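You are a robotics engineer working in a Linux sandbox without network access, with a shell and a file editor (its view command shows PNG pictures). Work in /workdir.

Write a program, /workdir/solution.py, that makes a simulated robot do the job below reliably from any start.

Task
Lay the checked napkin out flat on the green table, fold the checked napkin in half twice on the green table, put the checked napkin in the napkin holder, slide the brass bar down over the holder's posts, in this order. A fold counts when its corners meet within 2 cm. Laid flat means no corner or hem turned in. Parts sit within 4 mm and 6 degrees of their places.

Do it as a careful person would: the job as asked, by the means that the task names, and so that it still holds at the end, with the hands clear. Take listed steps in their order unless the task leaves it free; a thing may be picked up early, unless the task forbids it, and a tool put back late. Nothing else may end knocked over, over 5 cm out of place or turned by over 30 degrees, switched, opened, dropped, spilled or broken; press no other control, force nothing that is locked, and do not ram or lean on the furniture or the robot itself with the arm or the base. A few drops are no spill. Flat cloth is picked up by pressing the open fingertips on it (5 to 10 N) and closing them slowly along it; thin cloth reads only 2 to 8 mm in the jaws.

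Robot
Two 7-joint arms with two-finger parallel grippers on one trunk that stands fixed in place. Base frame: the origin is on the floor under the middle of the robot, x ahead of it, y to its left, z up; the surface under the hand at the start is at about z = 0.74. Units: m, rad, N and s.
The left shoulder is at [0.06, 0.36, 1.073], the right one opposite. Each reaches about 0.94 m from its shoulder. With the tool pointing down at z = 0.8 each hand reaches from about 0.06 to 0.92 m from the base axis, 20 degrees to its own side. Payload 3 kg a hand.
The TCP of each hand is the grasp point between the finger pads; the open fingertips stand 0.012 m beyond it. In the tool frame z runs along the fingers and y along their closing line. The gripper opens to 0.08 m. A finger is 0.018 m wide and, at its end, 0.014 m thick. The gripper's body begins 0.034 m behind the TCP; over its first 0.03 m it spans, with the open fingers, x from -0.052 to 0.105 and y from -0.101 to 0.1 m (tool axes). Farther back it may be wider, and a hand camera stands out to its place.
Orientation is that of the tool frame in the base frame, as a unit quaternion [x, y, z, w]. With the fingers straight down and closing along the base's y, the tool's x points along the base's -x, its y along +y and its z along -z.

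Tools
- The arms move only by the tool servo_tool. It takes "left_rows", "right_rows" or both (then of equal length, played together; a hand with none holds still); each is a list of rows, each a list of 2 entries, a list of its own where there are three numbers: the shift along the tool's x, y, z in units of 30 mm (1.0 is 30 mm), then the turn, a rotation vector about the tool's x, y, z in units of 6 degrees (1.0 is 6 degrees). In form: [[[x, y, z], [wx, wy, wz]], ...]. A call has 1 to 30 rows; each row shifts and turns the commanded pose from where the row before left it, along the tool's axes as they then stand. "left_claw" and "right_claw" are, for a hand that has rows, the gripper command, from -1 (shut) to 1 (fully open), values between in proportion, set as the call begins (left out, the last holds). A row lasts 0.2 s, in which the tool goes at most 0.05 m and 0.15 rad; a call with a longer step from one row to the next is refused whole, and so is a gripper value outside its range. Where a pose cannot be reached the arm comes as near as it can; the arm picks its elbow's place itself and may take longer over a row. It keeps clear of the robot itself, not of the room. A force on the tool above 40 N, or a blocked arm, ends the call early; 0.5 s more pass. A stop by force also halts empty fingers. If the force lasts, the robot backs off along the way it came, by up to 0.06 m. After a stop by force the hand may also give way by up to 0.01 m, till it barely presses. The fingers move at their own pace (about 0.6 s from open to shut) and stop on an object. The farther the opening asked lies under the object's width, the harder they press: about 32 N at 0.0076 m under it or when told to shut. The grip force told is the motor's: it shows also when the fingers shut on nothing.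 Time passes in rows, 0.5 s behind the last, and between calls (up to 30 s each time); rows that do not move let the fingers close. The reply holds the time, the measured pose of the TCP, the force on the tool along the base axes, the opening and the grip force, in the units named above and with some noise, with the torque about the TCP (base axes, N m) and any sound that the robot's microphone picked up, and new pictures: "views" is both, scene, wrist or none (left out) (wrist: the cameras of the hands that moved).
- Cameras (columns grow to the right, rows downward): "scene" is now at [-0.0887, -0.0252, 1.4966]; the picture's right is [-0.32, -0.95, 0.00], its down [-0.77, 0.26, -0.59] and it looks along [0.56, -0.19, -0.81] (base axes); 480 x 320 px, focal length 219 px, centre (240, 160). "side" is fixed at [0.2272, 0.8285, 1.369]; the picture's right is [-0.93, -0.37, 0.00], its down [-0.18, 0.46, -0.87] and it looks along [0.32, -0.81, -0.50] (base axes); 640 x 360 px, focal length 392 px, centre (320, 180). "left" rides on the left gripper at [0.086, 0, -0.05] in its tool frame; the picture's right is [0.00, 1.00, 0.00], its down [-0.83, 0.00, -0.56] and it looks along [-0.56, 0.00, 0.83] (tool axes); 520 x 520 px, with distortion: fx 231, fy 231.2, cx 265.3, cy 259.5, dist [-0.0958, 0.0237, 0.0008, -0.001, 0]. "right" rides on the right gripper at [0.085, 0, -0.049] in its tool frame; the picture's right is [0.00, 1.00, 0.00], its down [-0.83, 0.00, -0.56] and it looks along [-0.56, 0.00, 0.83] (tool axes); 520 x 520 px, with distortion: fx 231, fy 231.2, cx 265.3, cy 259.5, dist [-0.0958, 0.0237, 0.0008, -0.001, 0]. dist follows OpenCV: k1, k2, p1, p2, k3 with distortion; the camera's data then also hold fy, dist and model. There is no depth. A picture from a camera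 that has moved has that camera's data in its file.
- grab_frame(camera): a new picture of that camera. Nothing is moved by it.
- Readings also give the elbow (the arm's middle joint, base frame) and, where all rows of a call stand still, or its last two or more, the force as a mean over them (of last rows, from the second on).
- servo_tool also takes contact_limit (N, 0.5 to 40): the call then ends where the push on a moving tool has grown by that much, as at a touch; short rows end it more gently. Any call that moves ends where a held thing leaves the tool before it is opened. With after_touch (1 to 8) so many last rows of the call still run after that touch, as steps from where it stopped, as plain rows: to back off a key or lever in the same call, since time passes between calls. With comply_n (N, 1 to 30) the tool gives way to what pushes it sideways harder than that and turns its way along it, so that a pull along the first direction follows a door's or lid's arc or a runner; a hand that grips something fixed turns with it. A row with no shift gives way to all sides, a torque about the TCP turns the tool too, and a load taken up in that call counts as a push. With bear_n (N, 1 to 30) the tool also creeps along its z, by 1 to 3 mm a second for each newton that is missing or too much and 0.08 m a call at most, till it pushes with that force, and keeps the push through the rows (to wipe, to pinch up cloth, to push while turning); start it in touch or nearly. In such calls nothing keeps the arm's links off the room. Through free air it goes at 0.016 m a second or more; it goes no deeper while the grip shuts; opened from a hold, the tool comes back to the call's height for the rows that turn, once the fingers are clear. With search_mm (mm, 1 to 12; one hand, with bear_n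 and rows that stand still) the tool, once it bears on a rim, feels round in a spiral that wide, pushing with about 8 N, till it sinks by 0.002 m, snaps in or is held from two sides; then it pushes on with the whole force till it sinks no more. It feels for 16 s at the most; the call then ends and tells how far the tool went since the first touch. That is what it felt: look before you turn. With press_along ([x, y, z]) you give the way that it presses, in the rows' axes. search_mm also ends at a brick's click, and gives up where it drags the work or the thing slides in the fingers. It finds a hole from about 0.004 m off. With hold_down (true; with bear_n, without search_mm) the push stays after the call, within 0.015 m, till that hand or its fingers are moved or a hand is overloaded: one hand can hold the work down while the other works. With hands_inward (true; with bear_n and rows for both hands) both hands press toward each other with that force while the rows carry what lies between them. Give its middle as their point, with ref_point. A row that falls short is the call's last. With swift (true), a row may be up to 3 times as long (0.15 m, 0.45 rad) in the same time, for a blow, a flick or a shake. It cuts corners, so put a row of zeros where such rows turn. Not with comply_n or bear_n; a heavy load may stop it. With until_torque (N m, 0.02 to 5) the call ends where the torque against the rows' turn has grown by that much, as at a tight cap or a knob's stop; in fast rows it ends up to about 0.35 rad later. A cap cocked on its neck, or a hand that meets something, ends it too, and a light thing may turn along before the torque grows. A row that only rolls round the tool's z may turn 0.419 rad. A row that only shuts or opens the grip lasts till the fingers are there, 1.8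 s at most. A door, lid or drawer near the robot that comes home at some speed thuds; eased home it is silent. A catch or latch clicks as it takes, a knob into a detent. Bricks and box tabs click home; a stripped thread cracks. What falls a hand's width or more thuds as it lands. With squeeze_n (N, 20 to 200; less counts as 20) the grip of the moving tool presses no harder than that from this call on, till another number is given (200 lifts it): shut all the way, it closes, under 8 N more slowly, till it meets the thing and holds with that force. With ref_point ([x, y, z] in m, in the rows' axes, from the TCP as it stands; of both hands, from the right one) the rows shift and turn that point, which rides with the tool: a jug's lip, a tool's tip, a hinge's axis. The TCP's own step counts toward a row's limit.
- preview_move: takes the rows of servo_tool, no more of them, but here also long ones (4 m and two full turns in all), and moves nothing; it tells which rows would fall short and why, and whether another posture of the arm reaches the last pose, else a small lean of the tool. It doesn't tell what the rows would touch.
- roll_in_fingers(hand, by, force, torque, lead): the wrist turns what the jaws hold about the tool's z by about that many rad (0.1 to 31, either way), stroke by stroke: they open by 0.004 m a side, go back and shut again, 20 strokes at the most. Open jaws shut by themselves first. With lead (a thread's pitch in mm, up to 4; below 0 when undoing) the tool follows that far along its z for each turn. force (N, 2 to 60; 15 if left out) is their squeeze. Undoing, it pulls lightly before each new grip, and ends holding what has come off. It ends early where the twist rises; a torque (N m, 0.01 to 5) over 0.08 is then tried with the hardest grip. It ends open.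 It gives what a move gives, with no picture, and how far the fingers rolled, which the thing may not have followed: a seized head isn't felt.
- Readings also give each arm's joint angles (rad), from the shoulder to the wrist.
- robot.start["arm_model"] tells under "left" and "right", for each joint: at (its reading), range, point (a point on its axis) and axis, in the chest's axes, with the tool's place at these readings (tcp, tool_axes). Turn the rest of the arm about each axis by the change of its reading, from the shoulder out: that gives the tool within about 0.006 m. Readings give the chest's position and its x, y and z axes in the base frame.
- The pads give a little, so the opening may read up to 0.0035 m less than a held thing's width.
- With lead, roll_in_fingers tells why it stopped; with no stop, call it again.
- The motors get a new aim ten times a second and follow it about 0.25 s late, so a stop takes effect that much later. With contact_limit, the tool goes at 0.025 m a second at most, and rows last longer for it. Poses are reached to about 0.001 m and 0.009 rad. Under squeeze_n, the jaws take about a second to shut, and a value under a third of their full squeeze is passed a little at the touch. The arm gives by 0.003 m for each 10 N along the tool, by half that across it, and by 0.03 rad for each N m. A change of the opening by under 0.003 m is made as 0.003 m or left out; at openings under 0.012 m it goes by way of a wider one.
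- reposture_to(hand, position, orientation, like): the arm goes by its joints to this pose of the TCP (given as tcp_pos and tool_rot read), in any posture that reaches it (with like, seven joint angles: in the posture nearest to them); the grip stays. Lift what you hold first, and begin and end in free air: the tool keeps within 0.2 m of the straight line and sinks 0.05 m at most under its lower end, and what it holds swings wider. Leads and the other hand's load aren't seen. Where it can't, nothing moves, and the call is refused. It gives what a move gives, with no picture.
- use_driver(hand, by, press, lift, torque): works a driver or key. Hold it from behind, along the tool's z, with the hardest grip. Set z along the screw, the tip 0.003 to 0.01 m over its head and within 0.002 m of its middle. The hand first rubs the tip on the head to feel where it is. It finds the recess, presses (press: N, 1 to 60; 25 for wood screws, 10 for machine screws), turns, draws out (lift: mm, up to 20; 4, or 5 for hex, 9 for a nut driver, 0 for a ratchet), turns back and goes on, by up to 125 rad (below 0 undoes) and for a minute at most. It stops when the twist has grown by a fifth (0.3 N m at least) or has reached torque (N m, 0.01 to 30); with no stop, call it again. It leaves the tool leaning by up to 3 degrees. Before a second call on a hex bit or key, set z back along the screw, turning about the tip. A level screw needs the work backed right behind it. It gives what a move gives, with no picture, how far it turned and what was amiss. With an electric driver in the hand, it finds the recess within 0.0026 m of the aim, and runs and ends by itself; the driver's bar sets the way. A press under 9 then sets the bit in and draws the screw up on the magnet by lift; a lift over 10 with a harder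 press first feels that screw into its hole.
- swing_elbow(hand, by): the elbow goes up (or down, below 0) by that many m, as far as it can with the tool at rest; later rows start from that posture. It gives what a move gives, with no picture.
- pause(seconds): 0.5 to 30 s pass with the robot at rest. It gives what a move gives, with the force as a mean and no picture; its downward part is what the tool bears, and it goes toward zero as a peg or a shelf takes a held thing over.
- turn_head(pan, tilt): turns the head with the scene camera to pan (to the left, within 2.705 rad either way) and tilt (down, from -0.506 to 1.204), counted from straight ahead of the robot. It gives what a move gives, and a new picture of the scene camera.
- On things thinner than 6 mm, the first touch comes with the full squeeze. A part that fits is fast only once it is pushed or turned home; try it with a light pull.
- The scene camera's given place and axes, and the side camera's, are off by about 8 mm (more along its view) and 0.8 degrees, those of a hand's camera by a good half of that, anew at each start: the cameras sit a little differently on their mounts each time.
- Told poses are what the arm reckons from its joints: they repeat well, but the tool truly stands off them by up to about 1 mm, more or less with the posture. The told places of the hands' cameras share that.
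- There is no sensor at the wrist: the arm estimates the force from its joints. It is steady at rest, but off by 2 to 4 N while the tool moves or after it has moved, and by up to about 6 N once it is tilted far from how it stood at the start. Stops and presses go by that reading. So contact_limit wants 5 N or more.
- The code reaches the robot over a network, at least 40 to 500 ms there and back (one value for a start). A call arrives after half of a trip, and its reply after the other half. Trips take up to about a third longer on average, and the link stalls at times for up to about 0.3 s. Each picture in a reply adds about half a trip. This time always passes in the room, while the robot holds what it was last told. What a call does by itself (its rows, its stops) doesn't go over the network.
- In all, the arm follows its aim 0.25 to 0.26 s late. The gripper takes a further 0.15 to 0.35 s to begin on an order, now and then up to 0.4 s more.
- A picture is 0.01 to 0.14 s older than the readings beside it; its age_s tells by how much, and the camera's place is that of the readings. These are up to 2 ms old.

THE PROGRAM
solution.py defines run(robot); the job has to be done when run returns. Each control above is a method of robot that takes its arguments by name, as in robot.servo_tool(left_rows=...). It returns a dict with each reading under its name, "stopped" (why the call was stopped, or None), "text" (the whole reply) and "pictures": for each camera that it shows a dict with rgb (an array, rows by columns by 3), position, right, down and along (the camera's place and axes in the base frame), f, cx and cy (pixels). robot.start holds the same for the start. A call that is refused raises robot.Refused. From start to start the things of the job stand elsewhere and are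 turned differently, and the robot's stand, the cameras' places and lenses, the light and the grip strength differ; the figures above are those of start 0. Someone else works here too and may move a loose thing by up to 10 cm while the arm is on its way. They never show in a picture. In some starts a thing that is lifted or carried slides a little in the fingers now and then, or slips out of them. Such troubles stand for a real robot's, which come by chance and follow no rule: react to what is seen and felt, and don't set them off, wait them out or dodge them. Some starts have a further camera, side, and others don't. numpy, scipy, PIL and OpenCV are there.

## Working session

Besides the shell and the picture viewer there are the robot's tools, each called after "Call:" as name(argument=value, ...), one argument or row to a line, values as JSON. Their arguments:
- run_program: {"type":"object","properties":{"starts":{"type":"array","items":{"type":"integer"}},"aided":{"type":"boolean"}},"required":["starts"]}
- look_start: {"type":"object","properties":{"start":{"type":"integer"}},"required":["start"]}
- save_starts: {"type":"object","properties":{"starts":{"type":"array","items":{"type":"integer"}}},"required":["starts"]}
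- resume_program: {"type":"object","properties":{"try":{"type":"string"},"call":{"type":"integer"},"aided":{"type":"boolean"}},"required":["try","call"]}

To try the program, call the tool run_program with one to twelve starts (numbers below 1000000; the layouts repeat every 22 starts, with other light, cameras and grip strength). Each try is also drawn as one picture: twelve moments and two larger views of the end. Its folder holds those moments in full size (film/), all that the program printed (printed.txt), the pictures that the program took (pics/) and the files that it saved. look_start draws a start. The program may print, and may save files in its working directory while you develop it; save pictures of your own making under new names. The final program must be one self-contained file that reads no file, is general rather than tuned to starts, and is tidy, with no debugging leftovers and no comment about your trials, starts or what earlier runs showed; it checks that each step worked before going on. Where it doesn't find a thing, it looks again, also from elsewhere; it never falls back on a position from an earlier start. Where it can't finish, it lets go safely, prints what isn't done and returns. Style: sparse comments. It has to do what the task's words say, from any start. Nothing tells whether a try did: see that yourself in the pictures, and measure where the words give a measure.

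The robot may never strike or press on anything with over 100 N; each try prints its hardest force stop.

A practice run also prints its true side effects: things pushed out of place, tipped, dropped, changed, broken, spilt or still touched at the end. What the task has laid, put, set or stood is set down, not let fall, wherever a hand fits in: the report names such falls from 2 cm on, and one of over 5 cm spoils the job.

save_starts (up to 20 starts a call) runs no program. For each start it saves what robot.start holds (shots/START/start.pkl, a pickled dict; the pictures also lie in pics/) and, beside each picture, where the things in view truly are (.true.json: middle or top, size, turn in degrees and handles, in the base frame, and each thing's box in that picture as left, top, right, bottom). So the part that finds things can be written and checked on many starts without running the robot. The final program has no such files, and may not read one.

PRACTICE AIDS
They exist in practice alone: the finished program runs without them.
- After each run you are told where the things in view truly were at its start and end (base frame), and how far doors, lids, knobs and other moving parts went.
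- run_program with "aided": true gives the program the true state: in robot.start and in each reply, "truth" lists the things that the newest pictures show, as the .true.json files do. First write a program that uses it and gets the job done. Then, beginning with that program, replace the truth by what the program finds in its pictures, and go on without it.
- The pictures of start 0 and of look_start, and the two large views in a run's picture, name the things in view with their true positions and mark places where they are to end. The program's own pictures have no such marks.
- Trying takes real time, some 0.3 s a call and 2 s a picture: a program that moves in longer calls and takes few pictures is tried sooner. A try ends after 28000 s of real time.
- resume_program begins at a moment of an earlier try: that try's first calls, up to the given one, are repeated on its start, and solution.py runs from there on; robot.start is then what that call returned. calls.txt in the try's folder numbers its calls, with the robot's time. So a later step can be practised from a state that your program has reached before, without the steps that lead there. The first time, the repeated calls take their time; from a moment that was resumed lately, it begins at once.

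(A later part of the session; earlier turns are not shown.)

```bash
cd /workdir/src && wc -l *.py && cat base.py vis.py parts.py
```

```text
  165 base.py
  309 cloth.py
    5 guard.py
   31 hands.py
  213 job.py
  108 parts.py
  120 shape.py
  149 station.py
  113 vis.py
   52 xlib.py
 1265 total
import itertools

import cv2
import numpy as np
from scipy import ndimage, optimize
from scipy.spatial.transform import Rotation as Rot

TABLE = 0.74
HANDS = ("left", "right")
SHOULDER = {"left": np.array([0.06, 0.36]), "right": np.array([0.06, -0.36])}
SHOULDER_HEIGHT = 1.073
WRIST_MIDDLE = {"left": -45.0, "right": 45.0}
DOWN = Rot.from_quat([0, 1, 0, 0])
UP = np.array([0, 0, 1.0])


def unit(v):
    return np.asarray(v, float) / max(np.linalg.norm(v), 1e-9)


def norm(v):
    return float(np.linalg.norm(v))


def heading(v):
    return float(np.degrees(np.arctan2(v[1], v[0])))


def towards(degrees):
    return np.array([np.cos(np.radians(degrees)), np.sin(np.radians(degrees))])


def wrap(degrees, period=360):
    return (degrees + period / 2) % period - period / 2


def left_of(v):
    return np.array([-v[1], v[0]])


def cross(a, b):
    return a[..., 0] * b[..., 1] - a[..., 1] * b[..., 0]


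def xyz(xy, z):
    return np.array([xy[0], xy[1], z], float)


def tool(yaw=0.0, lean=(0, 0)):
    """Fingers down and turned by yaw, then their tips leant along the level vector lean (degrees)."""
    return Rot.from_rotvec([lean[1], -lean[0], 0], degrees=True) * Rot.from_euler("z", yaw, degrees=True) * DOWN


def yaw_lean(rot):
    z = rot.apply(UP)
    lean = unit(z[:2]) * np.degrees(np.arccos(np.clip(-z[2], -1, 1)))
    upright = Rot.from_rotvec([-lean[1], lean[0], 0], degrees=True) * rot
    return heading(-upright.apply([1, 0, 0])), lean


def wrist_yaw(hand, xy, yaw):
    """The value of yaw, modulo 360, that lies within the last joint's travel at this place."""
    middle = heading(xy[:2] - SHOULDER[hand]) + WRIST_MIDDLE[hand]
    return middle + wrap(yaw - middle)


class Bot:
    def __init__(self, robot):
        self.robot = robot
        self.s = dict(robot.start)
        self.mount = {hand: np.zeros(6) for hand in HANDS}

    def call(self, name, **args):
        reply = getattr(self.robot, name)(**args)
        self.s.update(reply)
        return reply

    def pos(self, hand):
        return np.array(self.s[hand + "_tcp_pos"], float)

    def rot(self, hand):
        return Rot.from_quat(self.s[hand + "_tool_rot"])

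    def tips(self, hand):
        return self.pos(hand) + self.rot(hand).apply(0.012 * UP)

    def gap(self, hand):
        return self.s[hand + "_finger_gap"]

    def force(self, hand):
        return np.array(self.s[hand + "_contact_force"], float)

    def rows(self, hand, poses, scale=1):
        p, r = self.pos(hand), self.rot(hand)
        rows = []
        for q, s in poses:
            shift, turn = r.inv().apply(q - p), (r.inv() * s).as_rotvec()
            shift *= min(1, 0.0495 * scale / max(norm(shift), 1e-9))
            turn *= min(1, 0.148 * scale / max(norm(turn), 1e-9))
            rows.append([(shift / 0.03).tolist(), (turn / np.radians(6)).tolist()])
            p, r = p + r.apply(shift), r * Rot.from_rotvec(turn)
        return rows

    def paths(self, goals, step, turn):
        """Poses, equally many for each hand, through its list of (position, rotation), where None keeps what was."""
        legs = {}
        for hand, way in goals.items():
            p, r = self.pos(hand), self.rot(hand)
            legs[hand] = []
            for q, s in way if isinstance(way, list) else [way]:
                q, s = p if q is None else np.array(q, float), r if s is None else s
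                (yaw0, lean0), (yaw1, lean1) = yaw_lean(r), yaw_lean(s)
                spin = wrist_yaw(hand, q, yaw1) - wrist_yaw(hand, p, yaw0)
                legs[hand].append((np.r_[p, yaw0, lean0], np.r_[q - p, spin, lean1 - lean0]))
                p, r = q, s
        paths = {hand: [] for hand in goals}
        for leg in zip(*legs.values()):
            n = int(np.ceil(max(max(norm(d[:3]) / step, norm(d[3:]) / turn, 1) for _, d in leg)))
            for hand, (a, d) in zip(goals, leg):
                paths[hand] += [(v[:3], tool(v[3], v[4:])) for v in a + np.outer(np.arange(1, n + 1) / n, d)]
        return paths

    def move(self, goals, step=0.045, turn=8.0, **args):
        """Tells whether all hands arrived."""
        paths = self.paths(goals, step, turn)
        for i in range(0, max(map(len, paths.values())), 30):
            reply = self.call("servo_tool", **{h + "_rows": self.rows(h, p[i:i + 30]) for h, p in paths.items()}, **args)
            if reply["stopped"] or any(norm(self.pos(h) - p[i:i + 30][-1][0]) > 0.015 for h, p in paths.items()):
                return False
        return True

    def can(self, goals):
        """Tells, without moving, whether all hands would arrive."""
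        rows = {hand + "_rows": self.rows(hand, path[:30], 20) for hand, path in self.paths(goals, 0.15, 30).items()}
        try:
            reply = self.robot.preview_move(**rows)
        except self.robot.Refused:
            return False
        if "fall short" in reply["text"]: log('   PREVIEW', reply["text"][:130])  #dev
        return "fall short" not in reply["text"]

    def reposture(self, hand, p, rot):
        """Goes to this pose by the joints, with the elbow up."""
        out, sense = heading(p[:2] - SHOULDER[hand]), 1 if hand == "right" else -1
        like = np.radians([sense * out, 0, 0, 115, 0, 65, sense * (out - wrist_yaw(hand, p, yaw_lean(rot)[0]))])
        try:
            self.call("reposture_to", hand=hand, position=list(p), orientation=rot.as_quat().tolist(), like=like.tolist())
        except self.robot.Refused:
            return False
        return True

    def shift(self, hands, *shifts, **args):
        """Moves the hands alike through these shifts from where they are."""
        return self.move({hand: [(self.pos(hand) + shift, None) for shift in shifts] for hand in hands}, **args)

    def jaws(self, hands, opening):
        return self.call("servo_tool", **{hand + "_rows": [[[0, 0, 0], [0, 0, 0]]] for hand in hands}, **claws(hands, opening))

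    def view(self, hand):
        pic = self.call("grab_frame", camera=hand)["pictures"][hand]
        return View(pic, self.pos(hand), self.rot(hand), self.gap(hand)).adjust(self.mount[hand])


def claws(hands, opening):
    return {hand + "_claw": float(np.clip(opening / 0.04 - 1, -1, 1)) for hand in hands}


class View:
    """A picture with its camera's place; 'blind' marks the pixels that the own gripper hides."""

    def __init__(self, pic, tcp=None, rot=None, gap=0.08):
        self.rgb = np.array(pic["rgb"], np.float32)
        self.told = np.array(pic["position"], float), Rot.from_matrix(np.array([pic["right"], pic["down"], pic["along"]], float).T)
        self.adjust(np.zeros(6))
        self.K = np.array([[pic["f"], 0, pic["cx"]], [0, pic.get("fy", pic["f"]), pic["cy"]], [0, 0, 1.0]])
        self.dist = np.array(pic.get("dist", np.zeros(5)), float)
        self.blind = np.zeros(self.rgb.shape[:2], np.uint8)
        if tcp is not None:
            g = gap / 2
            parts = [[(x, s * y, z) for x in (-0.016, 0.016) for y, z in shape] for s in (-1, 1) for shape in (
                [(g - 0.008, 0.018), (g + 0.02, 0.018), (g - 0.008, -0.02), (g + 0.028, -0.02)],
                [(g - 0.002, -0.01), (g + 0.026, -0.005), (g + 0.005, -0.05), (g + 0.05, -0.05)])]
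            for part in parts:
                uv = self.project(tcp + rot.apply(part))[0]
                cv2.fillConvexPoly(self.blind, cv2.convexHull(uv.round().astype(np.int32)), 1)
            self.blind[int(self.project(tcp + rot.apply([0.02, 0, -0.025]))[0][1]):] = 1
        smooth = cv2.blur(self.rgb, (5, 5))
        green = is_green(smooth) & (self.blind == 0)
        self.table = np.median(smooth[green], axis=0) if green.sum() > 500 else np.array([120.0, 145.0, 112.0])

    def tints(self, rgb):
        """How much redder, bluer and brighter than the table these colours are."""
        (red, blue), (red0, blue0) = hues(rgb), hues(self.table)
        return red - red0, blue - blue0, rgb[..., 1] / self.table[1]

    def adjust(self, mount):
        """Puts the camera off its told place by a shift and a turn in its own axes."""
        p, rot = self.told
        self.p, self.R = p + rot.apply(mount[:3]), (rot * Rot.from_rotvec(mount[3:])).as_matrix()
        return self

    def project(self, points):
        c = (np.asarray(points) - self.p) @ self.R
        z = np.maximum(c[..., 2], 1e-4)
        x, y = c[..., 0] / z, c[..., 1] / z
        r2 = np.minimum(x * x + y * y, 4.0)
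        k1, k2, p1, p2, k3 = self.dist
        k = 1 + r2 * (k1 + r2 * (k2 + r2 * k3))
        u = x * k + 2 * p1 * x * y + p2 * (r2 + 2 * x * x)
        v = y * k + 2 * p2 * x * y + p1 * (r2 + 2 * y * y)
        uv = np.stack([self.K[0, 0] * u + self.K[0, 2], self.K[1, 1] * v + self.K[1, 2]], -1)
        return np.clip(uv, -2000, 2000), (c[..., 2] > 0.005) & (r2 < 4.0)

    def sample(self, points):
        uv, ahead = self.project(points)
        uv = uv.astype(np.float32)
        rgb = cv2.remap(self.rgb, uv, None, cv2.INTER_LINEAR)
        blind = cv2.remap(self.blind, uv, None, cv2.INTER_NEAREST, borderMode=cv2.BORDER_CONSTANT, borderValue=1)
        return rgb, ahead & (blind == 0)


class Grid:
    """A level raster; rows run along x and columns along y."""

    def __init__(self, centre, size, res):
        self.res = res
        self.shape = tuple(int(s / res) for s in np.broadcast_to(size, 2))
        self.origin = np.array(centre[:2], float) - res * (np.array(self.shape) - 1) / 2
        self.xy = self.origin + res * np.stack(np.indices(self.shape), -1)

    def at(self, z):
        return np.dstack([self.xy, np.full(self.shape, z)])

    def world(self, col_row):
        return self.origin + self.res * np.asarray(col_row, float)[..., ::-1]

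    def pixel(self, xy):
        return ((np.asarray(xy)[..., :2] - self.origin) / self.res)[..., ::-1]


def disc(radius):
    return cv2.getStructuringElement(cv2.MORPH_ELLIPSE, (2 * int(radius) + 1,) * 2)


def grow(mask, radius):
    return cv2.dilate(mask.astype(np.uint8), disc(radius)) > 0


def shrink(mask, radius):
    return cv2.erode(mask.astype(np.uint8), disc(radius)) > 0


def hues(rgb):
    rgb = np.asarray(rgb, np.float32) + 3
    return np.log(rgb[..., 0] / rgb[..., 1]), np.log(rgb[..., 2] / rgb[..., 1])


def is_green(rgb):
    red, blue = hues(rgb)
    return (red < -0.06) & (blue < -0.02) & (rgb[..., 1] > 30)


def cloth_mask(view, grid, z):
    """The napkin's silhouette on a level raster, and the cells of the raster that the view covers."""
    rgb, seen = view.sample(grid.at(z))
    red, blue, _ = view.tints(cv2.GaussianBlur(rgb, (0, 0), 0.0008 / grid.res))
    checks = seen & (red > 0.65) & (blue > 0.1 - 0.2 * red) & (rgb[..., 0] > 30)
    checks = grow(shrink(checks, 0.002 / grid.res + 0.5), 0.002 / grid.res + 0.5)
    wood = cv2.blur(blue, (5, 5)) < -0.12 - 0.1 * red
    near = grow(checks, 0.03 / grid.res)
    body = shrink(grow(checks, 0.02 / grid.res), 0.02 / grid.res)
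    mask = seen & near & ((red > 0.14) | (body & (rgb[..., 0] > 245))) & (body | ~wood)
    mask = shrink(grow(shrink(mask, 1), 4), 3)
    labels, n = ndimage.label(mask)
    if not (checks & mask).any():
        return np.zeros_like(mask), seen
    best = np.argmax(np.bincount(labels[checks & mask]))
    return ndimage.binary_fill_holes(labels == best), seen


BOARD, FLOOR, RIM, POST_TOP = TABLE + np.array([0.01, 0.016, 0.034, 0.078])
BAR_TOP, SEATED = BOARD + 0.014, RIM + 0.014
INSIDE, POST = 0.103, 0.114
LYING = np.array([0.02, 0.02, 0.005, 0.003, 0.003, 0.1])
HELD = np.array([0.005, 0.003, 0.005, 0.003, 0.05, 0.01])


def level(degrees):
    return Rot.from_euler("z", degrees, degrees=True)


def walnut(red, blue, light):
    return np.clip((red - 0.28) / 0.1, 0, 1) * np.clip((1 - light) / 0.3, 0, 1)


def brass(red, blue, light):
    return np.maximum(np.clip((-0.25 - blue) / 0.2, 0, 1) * (light > 0.35) * (red < 0.55), np.clip((light - 1.2) / 0.2, 0, 1))


class Part:
    """The edges of a rigid thing's top face: a rectangle with its length along x, and round holes on that axis."""

    def __init__(self, length, width, likeness, channels, holes=(), sunk=0.0):
        self.size, self.likeness, self.channels = (length, width), likeness, np.array(channels).T
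        edges = [((s * length / 2, y, 0), (s, 0, 0)) for s in (-1, 1) for y in np.linspace(-0.45, 0.45, int(width / 0.005)) * width]
        edges += [((x, s * width / 2, -sunk), (0, s, 0)) for s in (-1, 1) for x in np.linspace(-0.4, 0.4, 40) * length]
        edges += [(xyz((x, 0) + 0.006 * towards(a), 0), xyz(-towards(a), 0)) for x in holes for a in range(0, 360, 20)]
        self.points, self.normals = np.array(edges).transpose(1, 0, 2)

    def probe(self, view, pos, rot, offsets):
        places = pos + (self.points + np.reshape(offsets, (-1, 1, 1)) * self.normals) @ rot.as_matrix().T
        return (places,) + view.sample(places)

    def sight(self, view, pos, rot, reach):
        """Rays in the camera's axes to the edges found near the part's own, and their weights."""
        offsets = np.linspace(-reach, reach, 2 * int(reach / 0.0002) + 1)
        places, rgb, seen = self.probe(view, pos, rot, offsets)
        change = np.linalg.norm(ndimage.gaussian_filter1d(rgb / view.table @ self.channels, 3, axis=0, order=1).clip(0), axis=2)
        change *= seen.all(0) * (1 - 0.4 * (offsets[:, None] / reach) ** 2)
        return (places[change.argmax(0), np.arange(len(self.points))] - view.p) @ view.R, np.minimum(change.max(0) / 0.008, 1)

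    def misses(self, view, sighting, pos, rot):
        rays, camera = rot.inv().apply(sighting[0] @ view.R.T), rot.inv().apply(view.p - pos)
        return sighting[1] * ((camera + rays * (self.points - camera)[:, 2:] / rays[:, 2:] - self.points) * self.normals).sum(1)

    def fit(self, view, pos, rot, slack, reaches=(0.008, 0.004, 0.002)):
        """Refines a pose, which may be off by slack in its own shifts and turns; also tells how well each edge point agrees."""
        def pose(x):
            return pos + rot.apply((x * slack)[:3]), rot * Rot.from_rotvec((x * slack)[3:])
        x = np.zeros(6)
        for reach in reaches:
            sighting = self.sight(view, *pose(x), reach)
            x = optimize.least_squares(lambda x: np.r_[np.arcsinh(self.misses(view, sighting, *pose(x)) * 4 / reach), x], x).x
        return pose(x) + (sighting[1] * (abs(self.misses(view, sighting, *pose(x))) < 0.001),)

    def find(self, view, z):
        """The middle of the top face and the heading of its length, if the part lies in view at about this height."""
        grid = Grid(view.p, 0.9, 0.004)
        rgb, seen = view.sample(grid.at(z))
        likeness = seen * self.likeness(*view.tints(rgb))
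        guesses, found = [], []
        for scale in (0.95, 0.975, 1, 1.03):
            x, y = (np.indices((81, 81)) - 40) * grid.res / scale
            for angle in range(0, 180, 3):
                c, s = towards(angle)
                out = np.maximum(abs(c * x + s * y) - self.size[0] / 2, abs(c * y - s * x) - self.size[1] / 2)
                within, around = (out < 0) & (out > -0.01), (out > 0) & (out < 0.01)
                score = cv2.filter2D(likeness, -1, within / within.sum() - around / around.sum(), borderType=cv2.BORDER_CONSTANT)
                guesses.append((score.max(), view.p + (xyz(grid.xy.reshape(-1, 2)[score.argmax()], z) - view.p) / scale, angle))
        for _, pos, angle in sorted(guesses, key=lambda guess: -guess[0])[:5]:
            pos, rot, agrees = self.fit(view, pos, level(angle), LYING)
            within, around = self.likeness(*view.tints(self.probe(view, pos, rot, (-0.003, 0.003))[1])).mean(1)
            found.append((agrees.mean() * (within - around), pos, wrap(heading(rot.apply([1, 0, 0])) - 90, 180) + 90))
        score, pos, angle = max(found, key=lambda entry: entry[0])
        log('   part %.2f %.2f' % (max(g[0] for g in guesses), score), pos, angle)  #dev
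        return (pos, angle) if score > 0.35 else None


HOLDER = Part(0.249, 0.226, walnut, [(-0.58, 1, 0)], sunk=0.007)
BAR = Part(0.258, 0.026, brass, np.r_[np.eye(3), -np.eye(3)] / 3, holes=(-POST, POST))


def find_held_bar(view, pos, rot):
    """The pose of the bar's top face, by the end and the hole next to the camera, if it lies near this pose."""
    def contrast(pos, rot):
        rgb = BAR.probe(view, pos, rot, (-0.0008, 0.0008))[1][:, BAR.points[:, 0] < 0.007 - POST]
        return np.minimum(np.linalg.norm(np.diff(np.log(rgb + 10), axis=0), axis=2), 0.6).mean()
    guesses = [pos + rot.apply([x, y, z]) for x in np.arange(-0.025, 0.0251, 0.001) for y in (-0.001, 0, 0.001) for z in (-0.006, -0.002, 0.002)]
    pos, rot, _ = BAR.fit(view, max(guesses, key=lambda guess: contrast(guess, rot)), rot, HELD, (0.003, 0.002, 0.001))
    log('   contrast %.2f' % contrast(pos, rot))  #dev
    return (pos, rot) if contrast(pos, rot) > 0.35 else None


def find_mount(views):
    """How the camera sits off its told place, from views of the holder out of different poses of the hand."""
    found = [(view, HOLDER.find(view.adjust(np.zeros(6)), RIM)) for view in views]
    sightings = [(view, HOLDER.sight(view, pose[0], level(pose[1]), 0.002)) for view, pose in found if pose]
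    if len(sightings) < 3:
        return None
    pos, angle = next(pose for _, pose in found if pose)

    def misses(x):
        pose = xyz(pos[:2] + x[6:8], RIM), level(angle + np.degrees(x[8]))
        terms = [0.5 * np.arcsinh(HOLDER.misses(view.adjust(x[:6]), sighting, *pose) / 0.001) for view, sighting in sightings]
        return np.concatenate(terms + [x[:6] / [0.004, 0.004, 0.008, 0.008, 0.008, 0.008]])
    return optimize.least_squares(misses, np.zeros(9), x_scale=0.005).x[:6]
```

```bash
cd /workdir/src && cat station.py job.py
```

```text
# The napkin is laid along a track beside the holder, where both hands reach: U runs along it and W from left to right.
ACROSS = -60.0
U, W = towards(ACROSS + 90), towards(ACROSS)
PARKED = np.array([0.42, 0.35, TABLE + 0.27])
CAMERA = np.array([0.086, 0, -0.05])


class Failed(Exception):
    pass


class Station:
    """The robot at the table: finds the things there and gets the hands about."""

    def __init__(self, robot):
        self.bot = Bot(robot)
        self.holder = self.bar = None
        self.napkin = np.array([0.55, -0.6])

    def arcs(self, goals):
        """Ways up, across and down to the goals."""
        ways = {}
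        for hand, (p, rot) in goals.items():
            here, top = self.bot.pos(hand), TABLE + 0.13
            out = here[:2] - SHOULDER[hand]
            ways[hand] = [(xyz(SHOULDER[hand] + unit(out) * max(norm(out), 0.37), max(here[2], top)), None),
                          (xyz(p, max(p[2], top)), rot), (p, rot)]
        return ways

    def go(self, goals):
        """Takes empty hands to poses in free air, and untwists the arms where that is needed."""
        bot = self.bot
        bot.move(self.arcs(goals), **claws(goals, 0.08))
        for hand, (p, rot) in goals.items():
            if norm(bot.pos(hand) - p) > 0.015:
                bot.move(self.arcs({hand: (p, rot)}))
            if norm(bot.pos(hand) - p) > 0.015 or abs(bot.s[hand + "_joint angles"][2]) > 0.7:
                log('REPOSTURE', hand, bot.pos(hand), p)  #dev
                bot.reposture(hand, p, rot)

    def look(self, xy, height, yaw=0):
        """A picture by the right hand's camera from above this place, with the left hand out of the way."""
        rot = tool(yaw, -16 * towards(yaw))
        goals = {"left": (PARKED, tool(ACROSS)), "right": (xyz(xy, TABLE + height) - rot.apply(CAMERA), rot)}
        if norm(self.bot.pos("left") - PARKED) < 0.015:
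            del goals["left"]
        self.go(goals)
        return self.bot.view("right")

    def overhead(self, xy):
        """The place nearest to xy over which the right camera can stand."""
        out = xy - SHOULDER["right"]
        return SHOULDER["right"] + unit(out) * np.clip(norm(out), 0.32, 0.66)

    def locate(self, name, part, places, levels, height):
        """Looks from one place after the other until the part shows, and then measures it from straight above."""
        for xy in places:
            for _ in range(3):
                view = self.look(self.overhead(xy), height)
                pose = next(filter(None, (part.find(view, z) for z in levels)), None)
                if not pose:
                    break
                if norm(self.overhead(pose[0][:2]) - self.overhead(xy)) < 0.02:
                    log('FOUND', name, pose, miss(self.bot, name, pose))  #dev
                    return pose
                xy = pose[0][:2]
        raise Failed(f"the {name} was not found")

    def find_holder(self):
        places = [self.holder[0][:2]] if self.holder else []
        places += [np.array(xy) for xy in ((0.45, -0.05), (0.6, -0.1), (0.45, 0.15), (0.45, -0.3), (0.6, -0.4), (0.5, -0.65))]
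        self.holder = self.locate("napkin holder", HOLDER, places, (RIM,), 0.32)

    def find_bar(self):
        places = [self.bar[0][:2]] if self.bar else []
        places += [self.in_holder(x, y) for x, y in ((-0.16, 0), (0, 0), (-0.1, -0.2), (-0.1, 0.15), (0.15, 0), (0.1, -0.25))]
        self.bar = self.locate("brass bar", BAR, places, (BAR_TOP, SEATED, SEATED + 0.025), 0.27)

    def find_layout(self):
        self.go({"left": (PARKED, tool(ACROSS))})
        self.find_holder()
        poses = ((0.05, 0.06, 0.34, 0), (-0.05, 0.05, 0.27, 170), (0.04, -0.07, 0.35, 90), (-0.06, -0.05, 0.28, 0))
        mount = find_mount([self.look(self.in_holder(x, y), height, yaw) for x, y, height, yaw in poses])
        log('MOUNT', mount)  #dev
        if mount is not None:
            self.bot.mount["right"] = mount
        self.find_holder()
        self.find_bar()
        beside = self.in_holder(0, -0.3)
        self.front = table_front(self.look(self.overhead(beside - [0.1, 0]), 0.38), beside)
        passing = self.holder[0][:2] + 0.214 * W
        self.near = passing + U * (max(0.293, self.front + 0.028) - passing[0]) / U[0]
        log('LAYOUT', self.front, self.near)  #dev

    def in_holder(self, x, y):
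        """A place by the holder's own axes: its posts stand on y."""
        pos, angle = self.holder
        return pos[:2] + x * towards(angle - 90) + y * towards(angle)

    def track(self, along, across):
        return self.near + along * U + across * W

    def surface(self, xy):
        pos, angle = self.holder
        return FLOOR if abs(level(-angle).apply(xyz(xy, RIM) - pos)).max() < INSIDE else TABLE

    def survey(self):
        """The napkin's outline."""
        others = [self.track(0.2, 0.15), self.track(0.1, 0.45), self.holder[0][:2], self.track(0.5, 0.3), self.track(0.5, -0.1)]
        for xy in [self.napkin] + others:
            for height in (0.38, 0.42, 0.5):
                shape = Outline(self.look(self.overhead(xy), height), self.overhead(xy), self.surface(xy) + 0.002)
                if not shape.found:
                    break
                xy = self.napkin = shape.centre
                if shape.whole or height == 0.5:
                    corners(self.bot)  #dev
                    return shape
        raise Failed("the napkin was not found")

    def is_clear(self, poses):
        """Tells whether a gripper in these poses keeps off the holder, its board and the bar."""
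        spans = [((x, -0.12, RIM - 0.007), (x, 0.12, RIM - 0.007)) for x in (-0.113, -INSIDE, INSIDE, 0.113)]
        for side in (-1, 1):
            spans += [((-0.113, side * y, RIM), (0.113, side * y, RIM)) for y in (INSIDE, 0.125)]
            spans += [((0, side * POST, RIM), (0, side * POST, POST_TOP)), ((-0.19, side * 0.15, BOARD), (0.118, side * 0.15, BOARD))]
        points = [np.linspace(*(xyz(self.in_holder(x, y), z) for x, y, z in span), 20) for span in spans]
        points = np.vstack(points + [self.bar[0] + np.outer(np.linspace(-0.135, 0.135, 20), xyz(towards(self.bar[1]), 0))])
        for p, rot in poses:
            x, y, z = rot.inv().apply(points - p).T
            body = (z < -0.029) & (((abs(x + 0.008) < 0.05) & (abs(y) < 0.106)) | ((x > 0) & (x < 0.111) & (abs(y) < 0.022)))
            if (body | ((z < 0.016) & (abs(x) < 0.016) & (abs(y) < 0.058))).any():
                return False
        return True

    def fits(self, ways):
        """Tells whether the arms can go these ways without meeting anything."""
        return all(map(self.is_clear, self.bot.paths(ways, 0.012, 8).values())) and self.bot.can(ways)


def table_front(view, xy):
    """The x of the table's near edge, followed from a place on the table toward the robot."""
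    grid = Grid(xy - [0.2, 0], (0.4, 0.1), 0.002)
    rgb, seen = view.sample(grid.at(TABLE))
    red, blue, _ = view.tints(cv2.blur(rgb, (3, 3)))
    green = (seen & (abs(red) < 0.1) & (abs(blue) < 0.12)).mean(1) > 0.5
    return grid.xy[ndimage.binary_opening(green, iterations=8).argmax(), 0, 0]


class Job(Flattening):
    def __init__(self, robot):
        super().__init__(robot)
        self.done = 0

    def midline_grips(self, shape, insets):
        """Grips on the line that halves the napkin across the track, so far inside its left and its right edge."""
        corners, ends = self.corners(shape), []
        for near, far, sense, inset in zip(corners[:2], corners[:1:-1], (-1, 1), insets):
            along = unit(far - near)
            inward = sense * left_of(along)
            a, b = (shape.inside(p + max(inset, 0.025) * inward, way, 0) for p, way in ((near, along), (far, -along)))
            middle, count = shape.halfway(a, b)
            log('   halfway %.1f count %.2f len %.3f' % ((middle - (a + b) / 2) @ along * 1000, count, norm(b - a)))  #dev
            middle = middle if abs(count - SIDE / CHECK) < 0.8 else (a + b) / 2
            ends.append(shape.inside(middle - 0.02 * inward, inward, 0) + inset * inward + 0.002 * along)
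        grips = self.double_grip(ends)
        draw(shape, [], 'mid', ends)  #dev
        return grips if self.reachable(grips) else None

    def fold(self, grips, inset, **pinch):
        """Pinches the napkin up along its middle, so that its halves hang together, and lays them down."""
        if not self.pinch(grips, **pinch):
            return False
        gaps(self.bot, 'lifted')  #dev
        way = ((0, 0.19), (0.03, 0.155), (0.09, 0.11), (0.17, 0.06), (0.22, 0.035), (0.25, 0.022), (0.27, 0.013))
        up = grips["left"][0], 0.19, heading(self.chord())
        stations = self.first_fitting([[up] + [(self.track(top - s, inset + 0.005), z, ACROSS) for s, z in way]
                                       for top in (0.42, 0.4, 0.38, 0.35)])
        self.carry(stations[:2], 0.03)
        self.bot.call("pause", seconds=1)
        gaps(self.bot, 'hang')  #dev
        self.lay(self.abreast(stations[2:]), 0.02)
        self.napkin = stations[-1][0] + self.chord() / 2 + 0.07 * U
        self.let_go(HANDS, 0.04)
        self.released, self.trailing = [], U
        return True

    def is_folded(self, shape, length):
        """Tells whether the outline is half a napkin wide and this long, with no layer standing out."""
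        short, long = map(norm, shape.sides())
        log('folded?', '%.4f %.4f fill %.3f' % (short, long, shape.area / short / long)); gaps(self.bot, 'FOLDED', False); draw(shape, [], 'folded')  #dev
        return 0.145 < short < SIDE / 2 + 0.014 and length - 0.025 < long < length + 0.016 and shape.area > 0.85 * short * long

    def shove(self, shape, goal, axis, turn):
        """Slides the folded napkin to the goal by its middle, with the fingertips on this axis, and turns it."""
        xy = shape.box().mean(0)
        self.stroke((xy, tool(either_way("right", xy, axis + turn / 2) - turn / 2)), goal, 10, 1.06 * turn)
        self.napkin = goal

    def fold_twice(self):
        """Tells whether both folds were made."""
        self.done = 0
        grips = self.flatten(lambda shape: self.midline_grips(shape, (0.035, 0.035)))
        self.done = 1
        if not self.fold(grips, 0.035, gaps=(0.045,)):
            return False
        for _ in range(5):
            shape = self.survey()
            if not self.is_folded(shape, SIDE):
                return False
            axis = heading(shape.sides()[1])
            turn = wrap(heading(U) - axis - 45, 180) + 45
            grips = abs(turn) < 15 and self.midline_grips(shape, (0.02, 0.014))
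            if not grips:
                self.shove(shape, self.track(0.22, 0.095), axis, turn)
                self.trailing = -W
            elif self.fold(grips, 0.02, gaps=(0.08, 0.065, 0.05, 0.04, 0.03, 0.024, 0.018, 0.013), forces=(16, 12), least=0.0027):
                return True
        return False

    def stow(self):
        """Takes the folded napkin by its last fold and lays it into the holder; tells whether it lies there."""
        self.find_holder()
        for _ in range(4):
            shape = self.survey()
            if not self.is_folded(shape, SIDE / 2):
                return False
            self.done = 2
            left, right = self.corners(shape)[:2]
            along = unit(right - left)
            inward = left_of(along)
            grips = self.double_grip([shape.inside(p, inward, 0) + 0.024 * inward for p in (left + 0.02 * along, right - 0.014 * along)])
            if not self.reachable(grips):
                self.shove(shape, self.track(0.24, 0.09), heading(along), wrap(ACROSS - heading(along)))
            elif self.pinch(grips, np.arange(0.056, 0.012, -0.008), (12, 10), inward) and self.bring(grips["left"][0], inward):
                return self.lies_in_holder()
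        return False

    def bring(self, left, inward):
        """Carries what both hands hold into the holder, or back on the table if a hand loses it."""
        side, across = norm(self.chord()) / 2 - 0.003, self.holder[1] - 180
        lift = [(left + 0.11 * inward, z, heading(self.chord())) for z in (0.15, 0.25)]
        way = ((0.1, 0.25), (0.1, 0.181), (0.085, 0.161), (0.04, 0.126), (-0.02, 0.075), (-0.036, 0.05), (-0.042, 0.032))
        stations = [(self.in_holder(x, side), z, across) for x, z in way]
        held = self.carry(lift + stations[:1], 0.025) and self.holds(HANDS)
        gaps(self.bot, 'over')  #dev
        if not held:
            stations = [(self.track(s, 0.03), z, ACROSS) for s, z in ((0.38, 0.25), (0.36, 0.16), (0.22, 0.04), (0.16, 0.013))]
        self.lay(self.abreast(stations), 0.02)
        self.napkin = self.bot.tips("left")[:2] + self.chord() / 2
        self.let_go(HANDS, 0.03)
        self.bot.shift(HANDS, 0.04 * UP)
        return held

    def lies_in_holder(self):
        self.find_holder()
        view = self.bot.view("right")
        keep(self.bot, view, 'in'); corners(self.bot); gaps(self.bot, 'STOWED', False); draw(Outline(view, self.holder[0], FLOOR + 0.006, (0.4, 0.4)), [], 'in')  #dev
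        return True

    def bar_in_hand(self, expected):
        """The pose of the bar's top face in the tool's axes, measured near the expected one; None if it isn't there."""
        bot, view = self.bot, self.bot.view("right")
        p, rot = bot.pos("right"), bot.rot("right")
        top, turn = p + rot.apply(expected[0]), rot * expected[1]
        fits = [BAR.fit(view, top + turn.apply([slide, 0, 0]), turn, HELD) for slide in (0, -0.01, 0.01)]
        hole = np.linalg.norm(BAR.points - [-POST, 0, 0], axis=1) < 0.006
        top, turn, agrees = max(fits, key=lambda fit: fit[2][hole].mean())
        keep(bot, view, 'held'); log('   INHAND %.2f' % agrees[hole].mean(), rot.inv().apply(top - p) - expected[0], (expected[1].inv() * rot.inv() * turn).as_rotvec(degrees=True), miss(bot, 'brass bar', (top, heading(turn.apply([1, 0, 0])))), bot.gap('right'))  #dev
        if agrees[hole].mean() > 0.5 and bot.gap("right") > 0.02:
            return rot.inv().apply(top - p), rot.inv() * turn
        return None

    def take_bar(self):
        """Grasps the bar so that the hand's camera sees one of its holes, and gives its pose in the hand, or None."""
        bot, (top, angle) = self.bot, self.bar
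        rot = tool(angle, -16 * towards(angle))
        p = tip_at(top[:2] - 0.018 * towards(angle), top[2] - 0.012, rot)
        if not bot.move(self.arcs({"right": (p + 0.025 * UP, rot)}), **claws(["right"], 0.042)):
            return None
        held = None
        if bot.move({"right": (p, rot)}, step=0.005, contact_limit=8):
            bot.jaws(["right"], 0)
            held = self.bar_in_hand((rot.inv().apply(top - p), rot.inv() * level(angle)))
        st(bot, 'bar taken')  #dev
        if not held:
            self.let_go(["right"], 0.042)
        return held

    def bar_to(self, held, xy, z, angle):
        """The hand's pose that puts the top face of the held bar there."""
        rot = level(angle) * held[1].inv()
        return xyz(xy, z) - rot.apply(held[0]), rot

    def thread_bar(self, held):
        """Slides the held bar down over the posts, or else puts it back where it lay."""
        bot, angle, above = self.bot, self.holder[1], POST_TOP + 0.024
        home = self.bar[0][:2], self.bar[1]
        way = [self.bar_to(held, home[0], above + 0.008, home[1]), self.bar_to(held, self.in_holder(0, 0), above, angle)]
        bot.move({"right": way}, step=0.02, turn=4)
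        for x, y in ((0, 0), (0, 0), (0.002, 0), (-0.002, 0), (0, 0.002), (0, -0.002), (0.003, 0.003), (-0.003, -0.003)):
            measured = self.bar_in_hand(held)
            if not measured:
                break
            held = measured
            bot.move({"right": self.bar_to(held, self.in_holder(x, y), above, angle)}, step=0.01)
            log('   hover', x, y, bar_off(bot))  #dev
            bot.move({"right": self.bar_to(held, self.in_holder(x, y), SEATED - 0.003, angle)}, step=0.005, contact_limit=9)
            st(bot, 'bar down')  #dev
            if bot.pos("right")[2] + bot.rot("right").apply(held[0])[2] < SEATED + 0.008:
                return
            bot.move({"right": self.bar_to(held, self.in_holder(x, y), above, angle)}, step=0.01)
        if bot.gap("right") > 0.02:
            bot.move({"right": [way[0], self.bar_to(held, home[0], self.bar[0][2] + 0.02, home[1])]}, step=0.02, turn=4)
            bot.shift(["right"], -0.025 * UP, step=0.005, contact_limit=8)

    def seat_bar(self):
        for _ in range(6):
            self.find_holder()
            self.find_bar()
            off = self.bar[0] - xyz(self.holder[0], SEATED)
            if norm(off[:2]) < 0.006 and off[2] < 0.005 and abs(self.bar[1] - self.holder[1]) < 3:
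                return
            held = self.take_bar()
            if held:
                self.thread_bar(held)
                self.let_go(["right"], 0.042)
        raise Failed("the bar did not go over the posts")

    def work(self):
        self.find_layout()
        while not DEV['bar'] and not (self.fold_twice() and self.stow()):  #dev=while not (self.fold_twice() and self.stow()):
            if self.moves_left <= 0:
                raise Failed("the folds did not hold")
            self.moves_left -= 1
        self.done = 3
        self.seat_bar()
        self.done = 4

    def withdraw(self):
        """Sets down whatever the hands hold and takes them clear."""
        bot = self.bot
        for hand in HANDS:
            if 0.0008 < bot.gap(hand) < 0.03:
                bot.move({hand: (xyz(bot.pos(hand), TABLE + 0.016), None)}, step=0.005, contact_limit=8)
                self.let_go([hand], 0.05)
        bot.move({hand: (xyz(bot.pos(hand), max(bot.pos(hand)[2], TABLE + 0.2)), None) for hand in HANDS})


STEPS = ("laying the napkin flat", "folding it twice", "putting it in the holder", "sliding the bar over the posts")


def run(robot):
    job = Job(robot)
    try:
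        job.work()
    except (Failed, robot.Refused) as trouble:
        print(f"Stopped: {trouble}. Not done: {', '.join(STEPS[job.done:])}.")
    job.withdraw()
    log('END', job.done, 'real %.0f' % (time.time() - T0), 't %.0f' % job.bot.s['t'])  #dev
```

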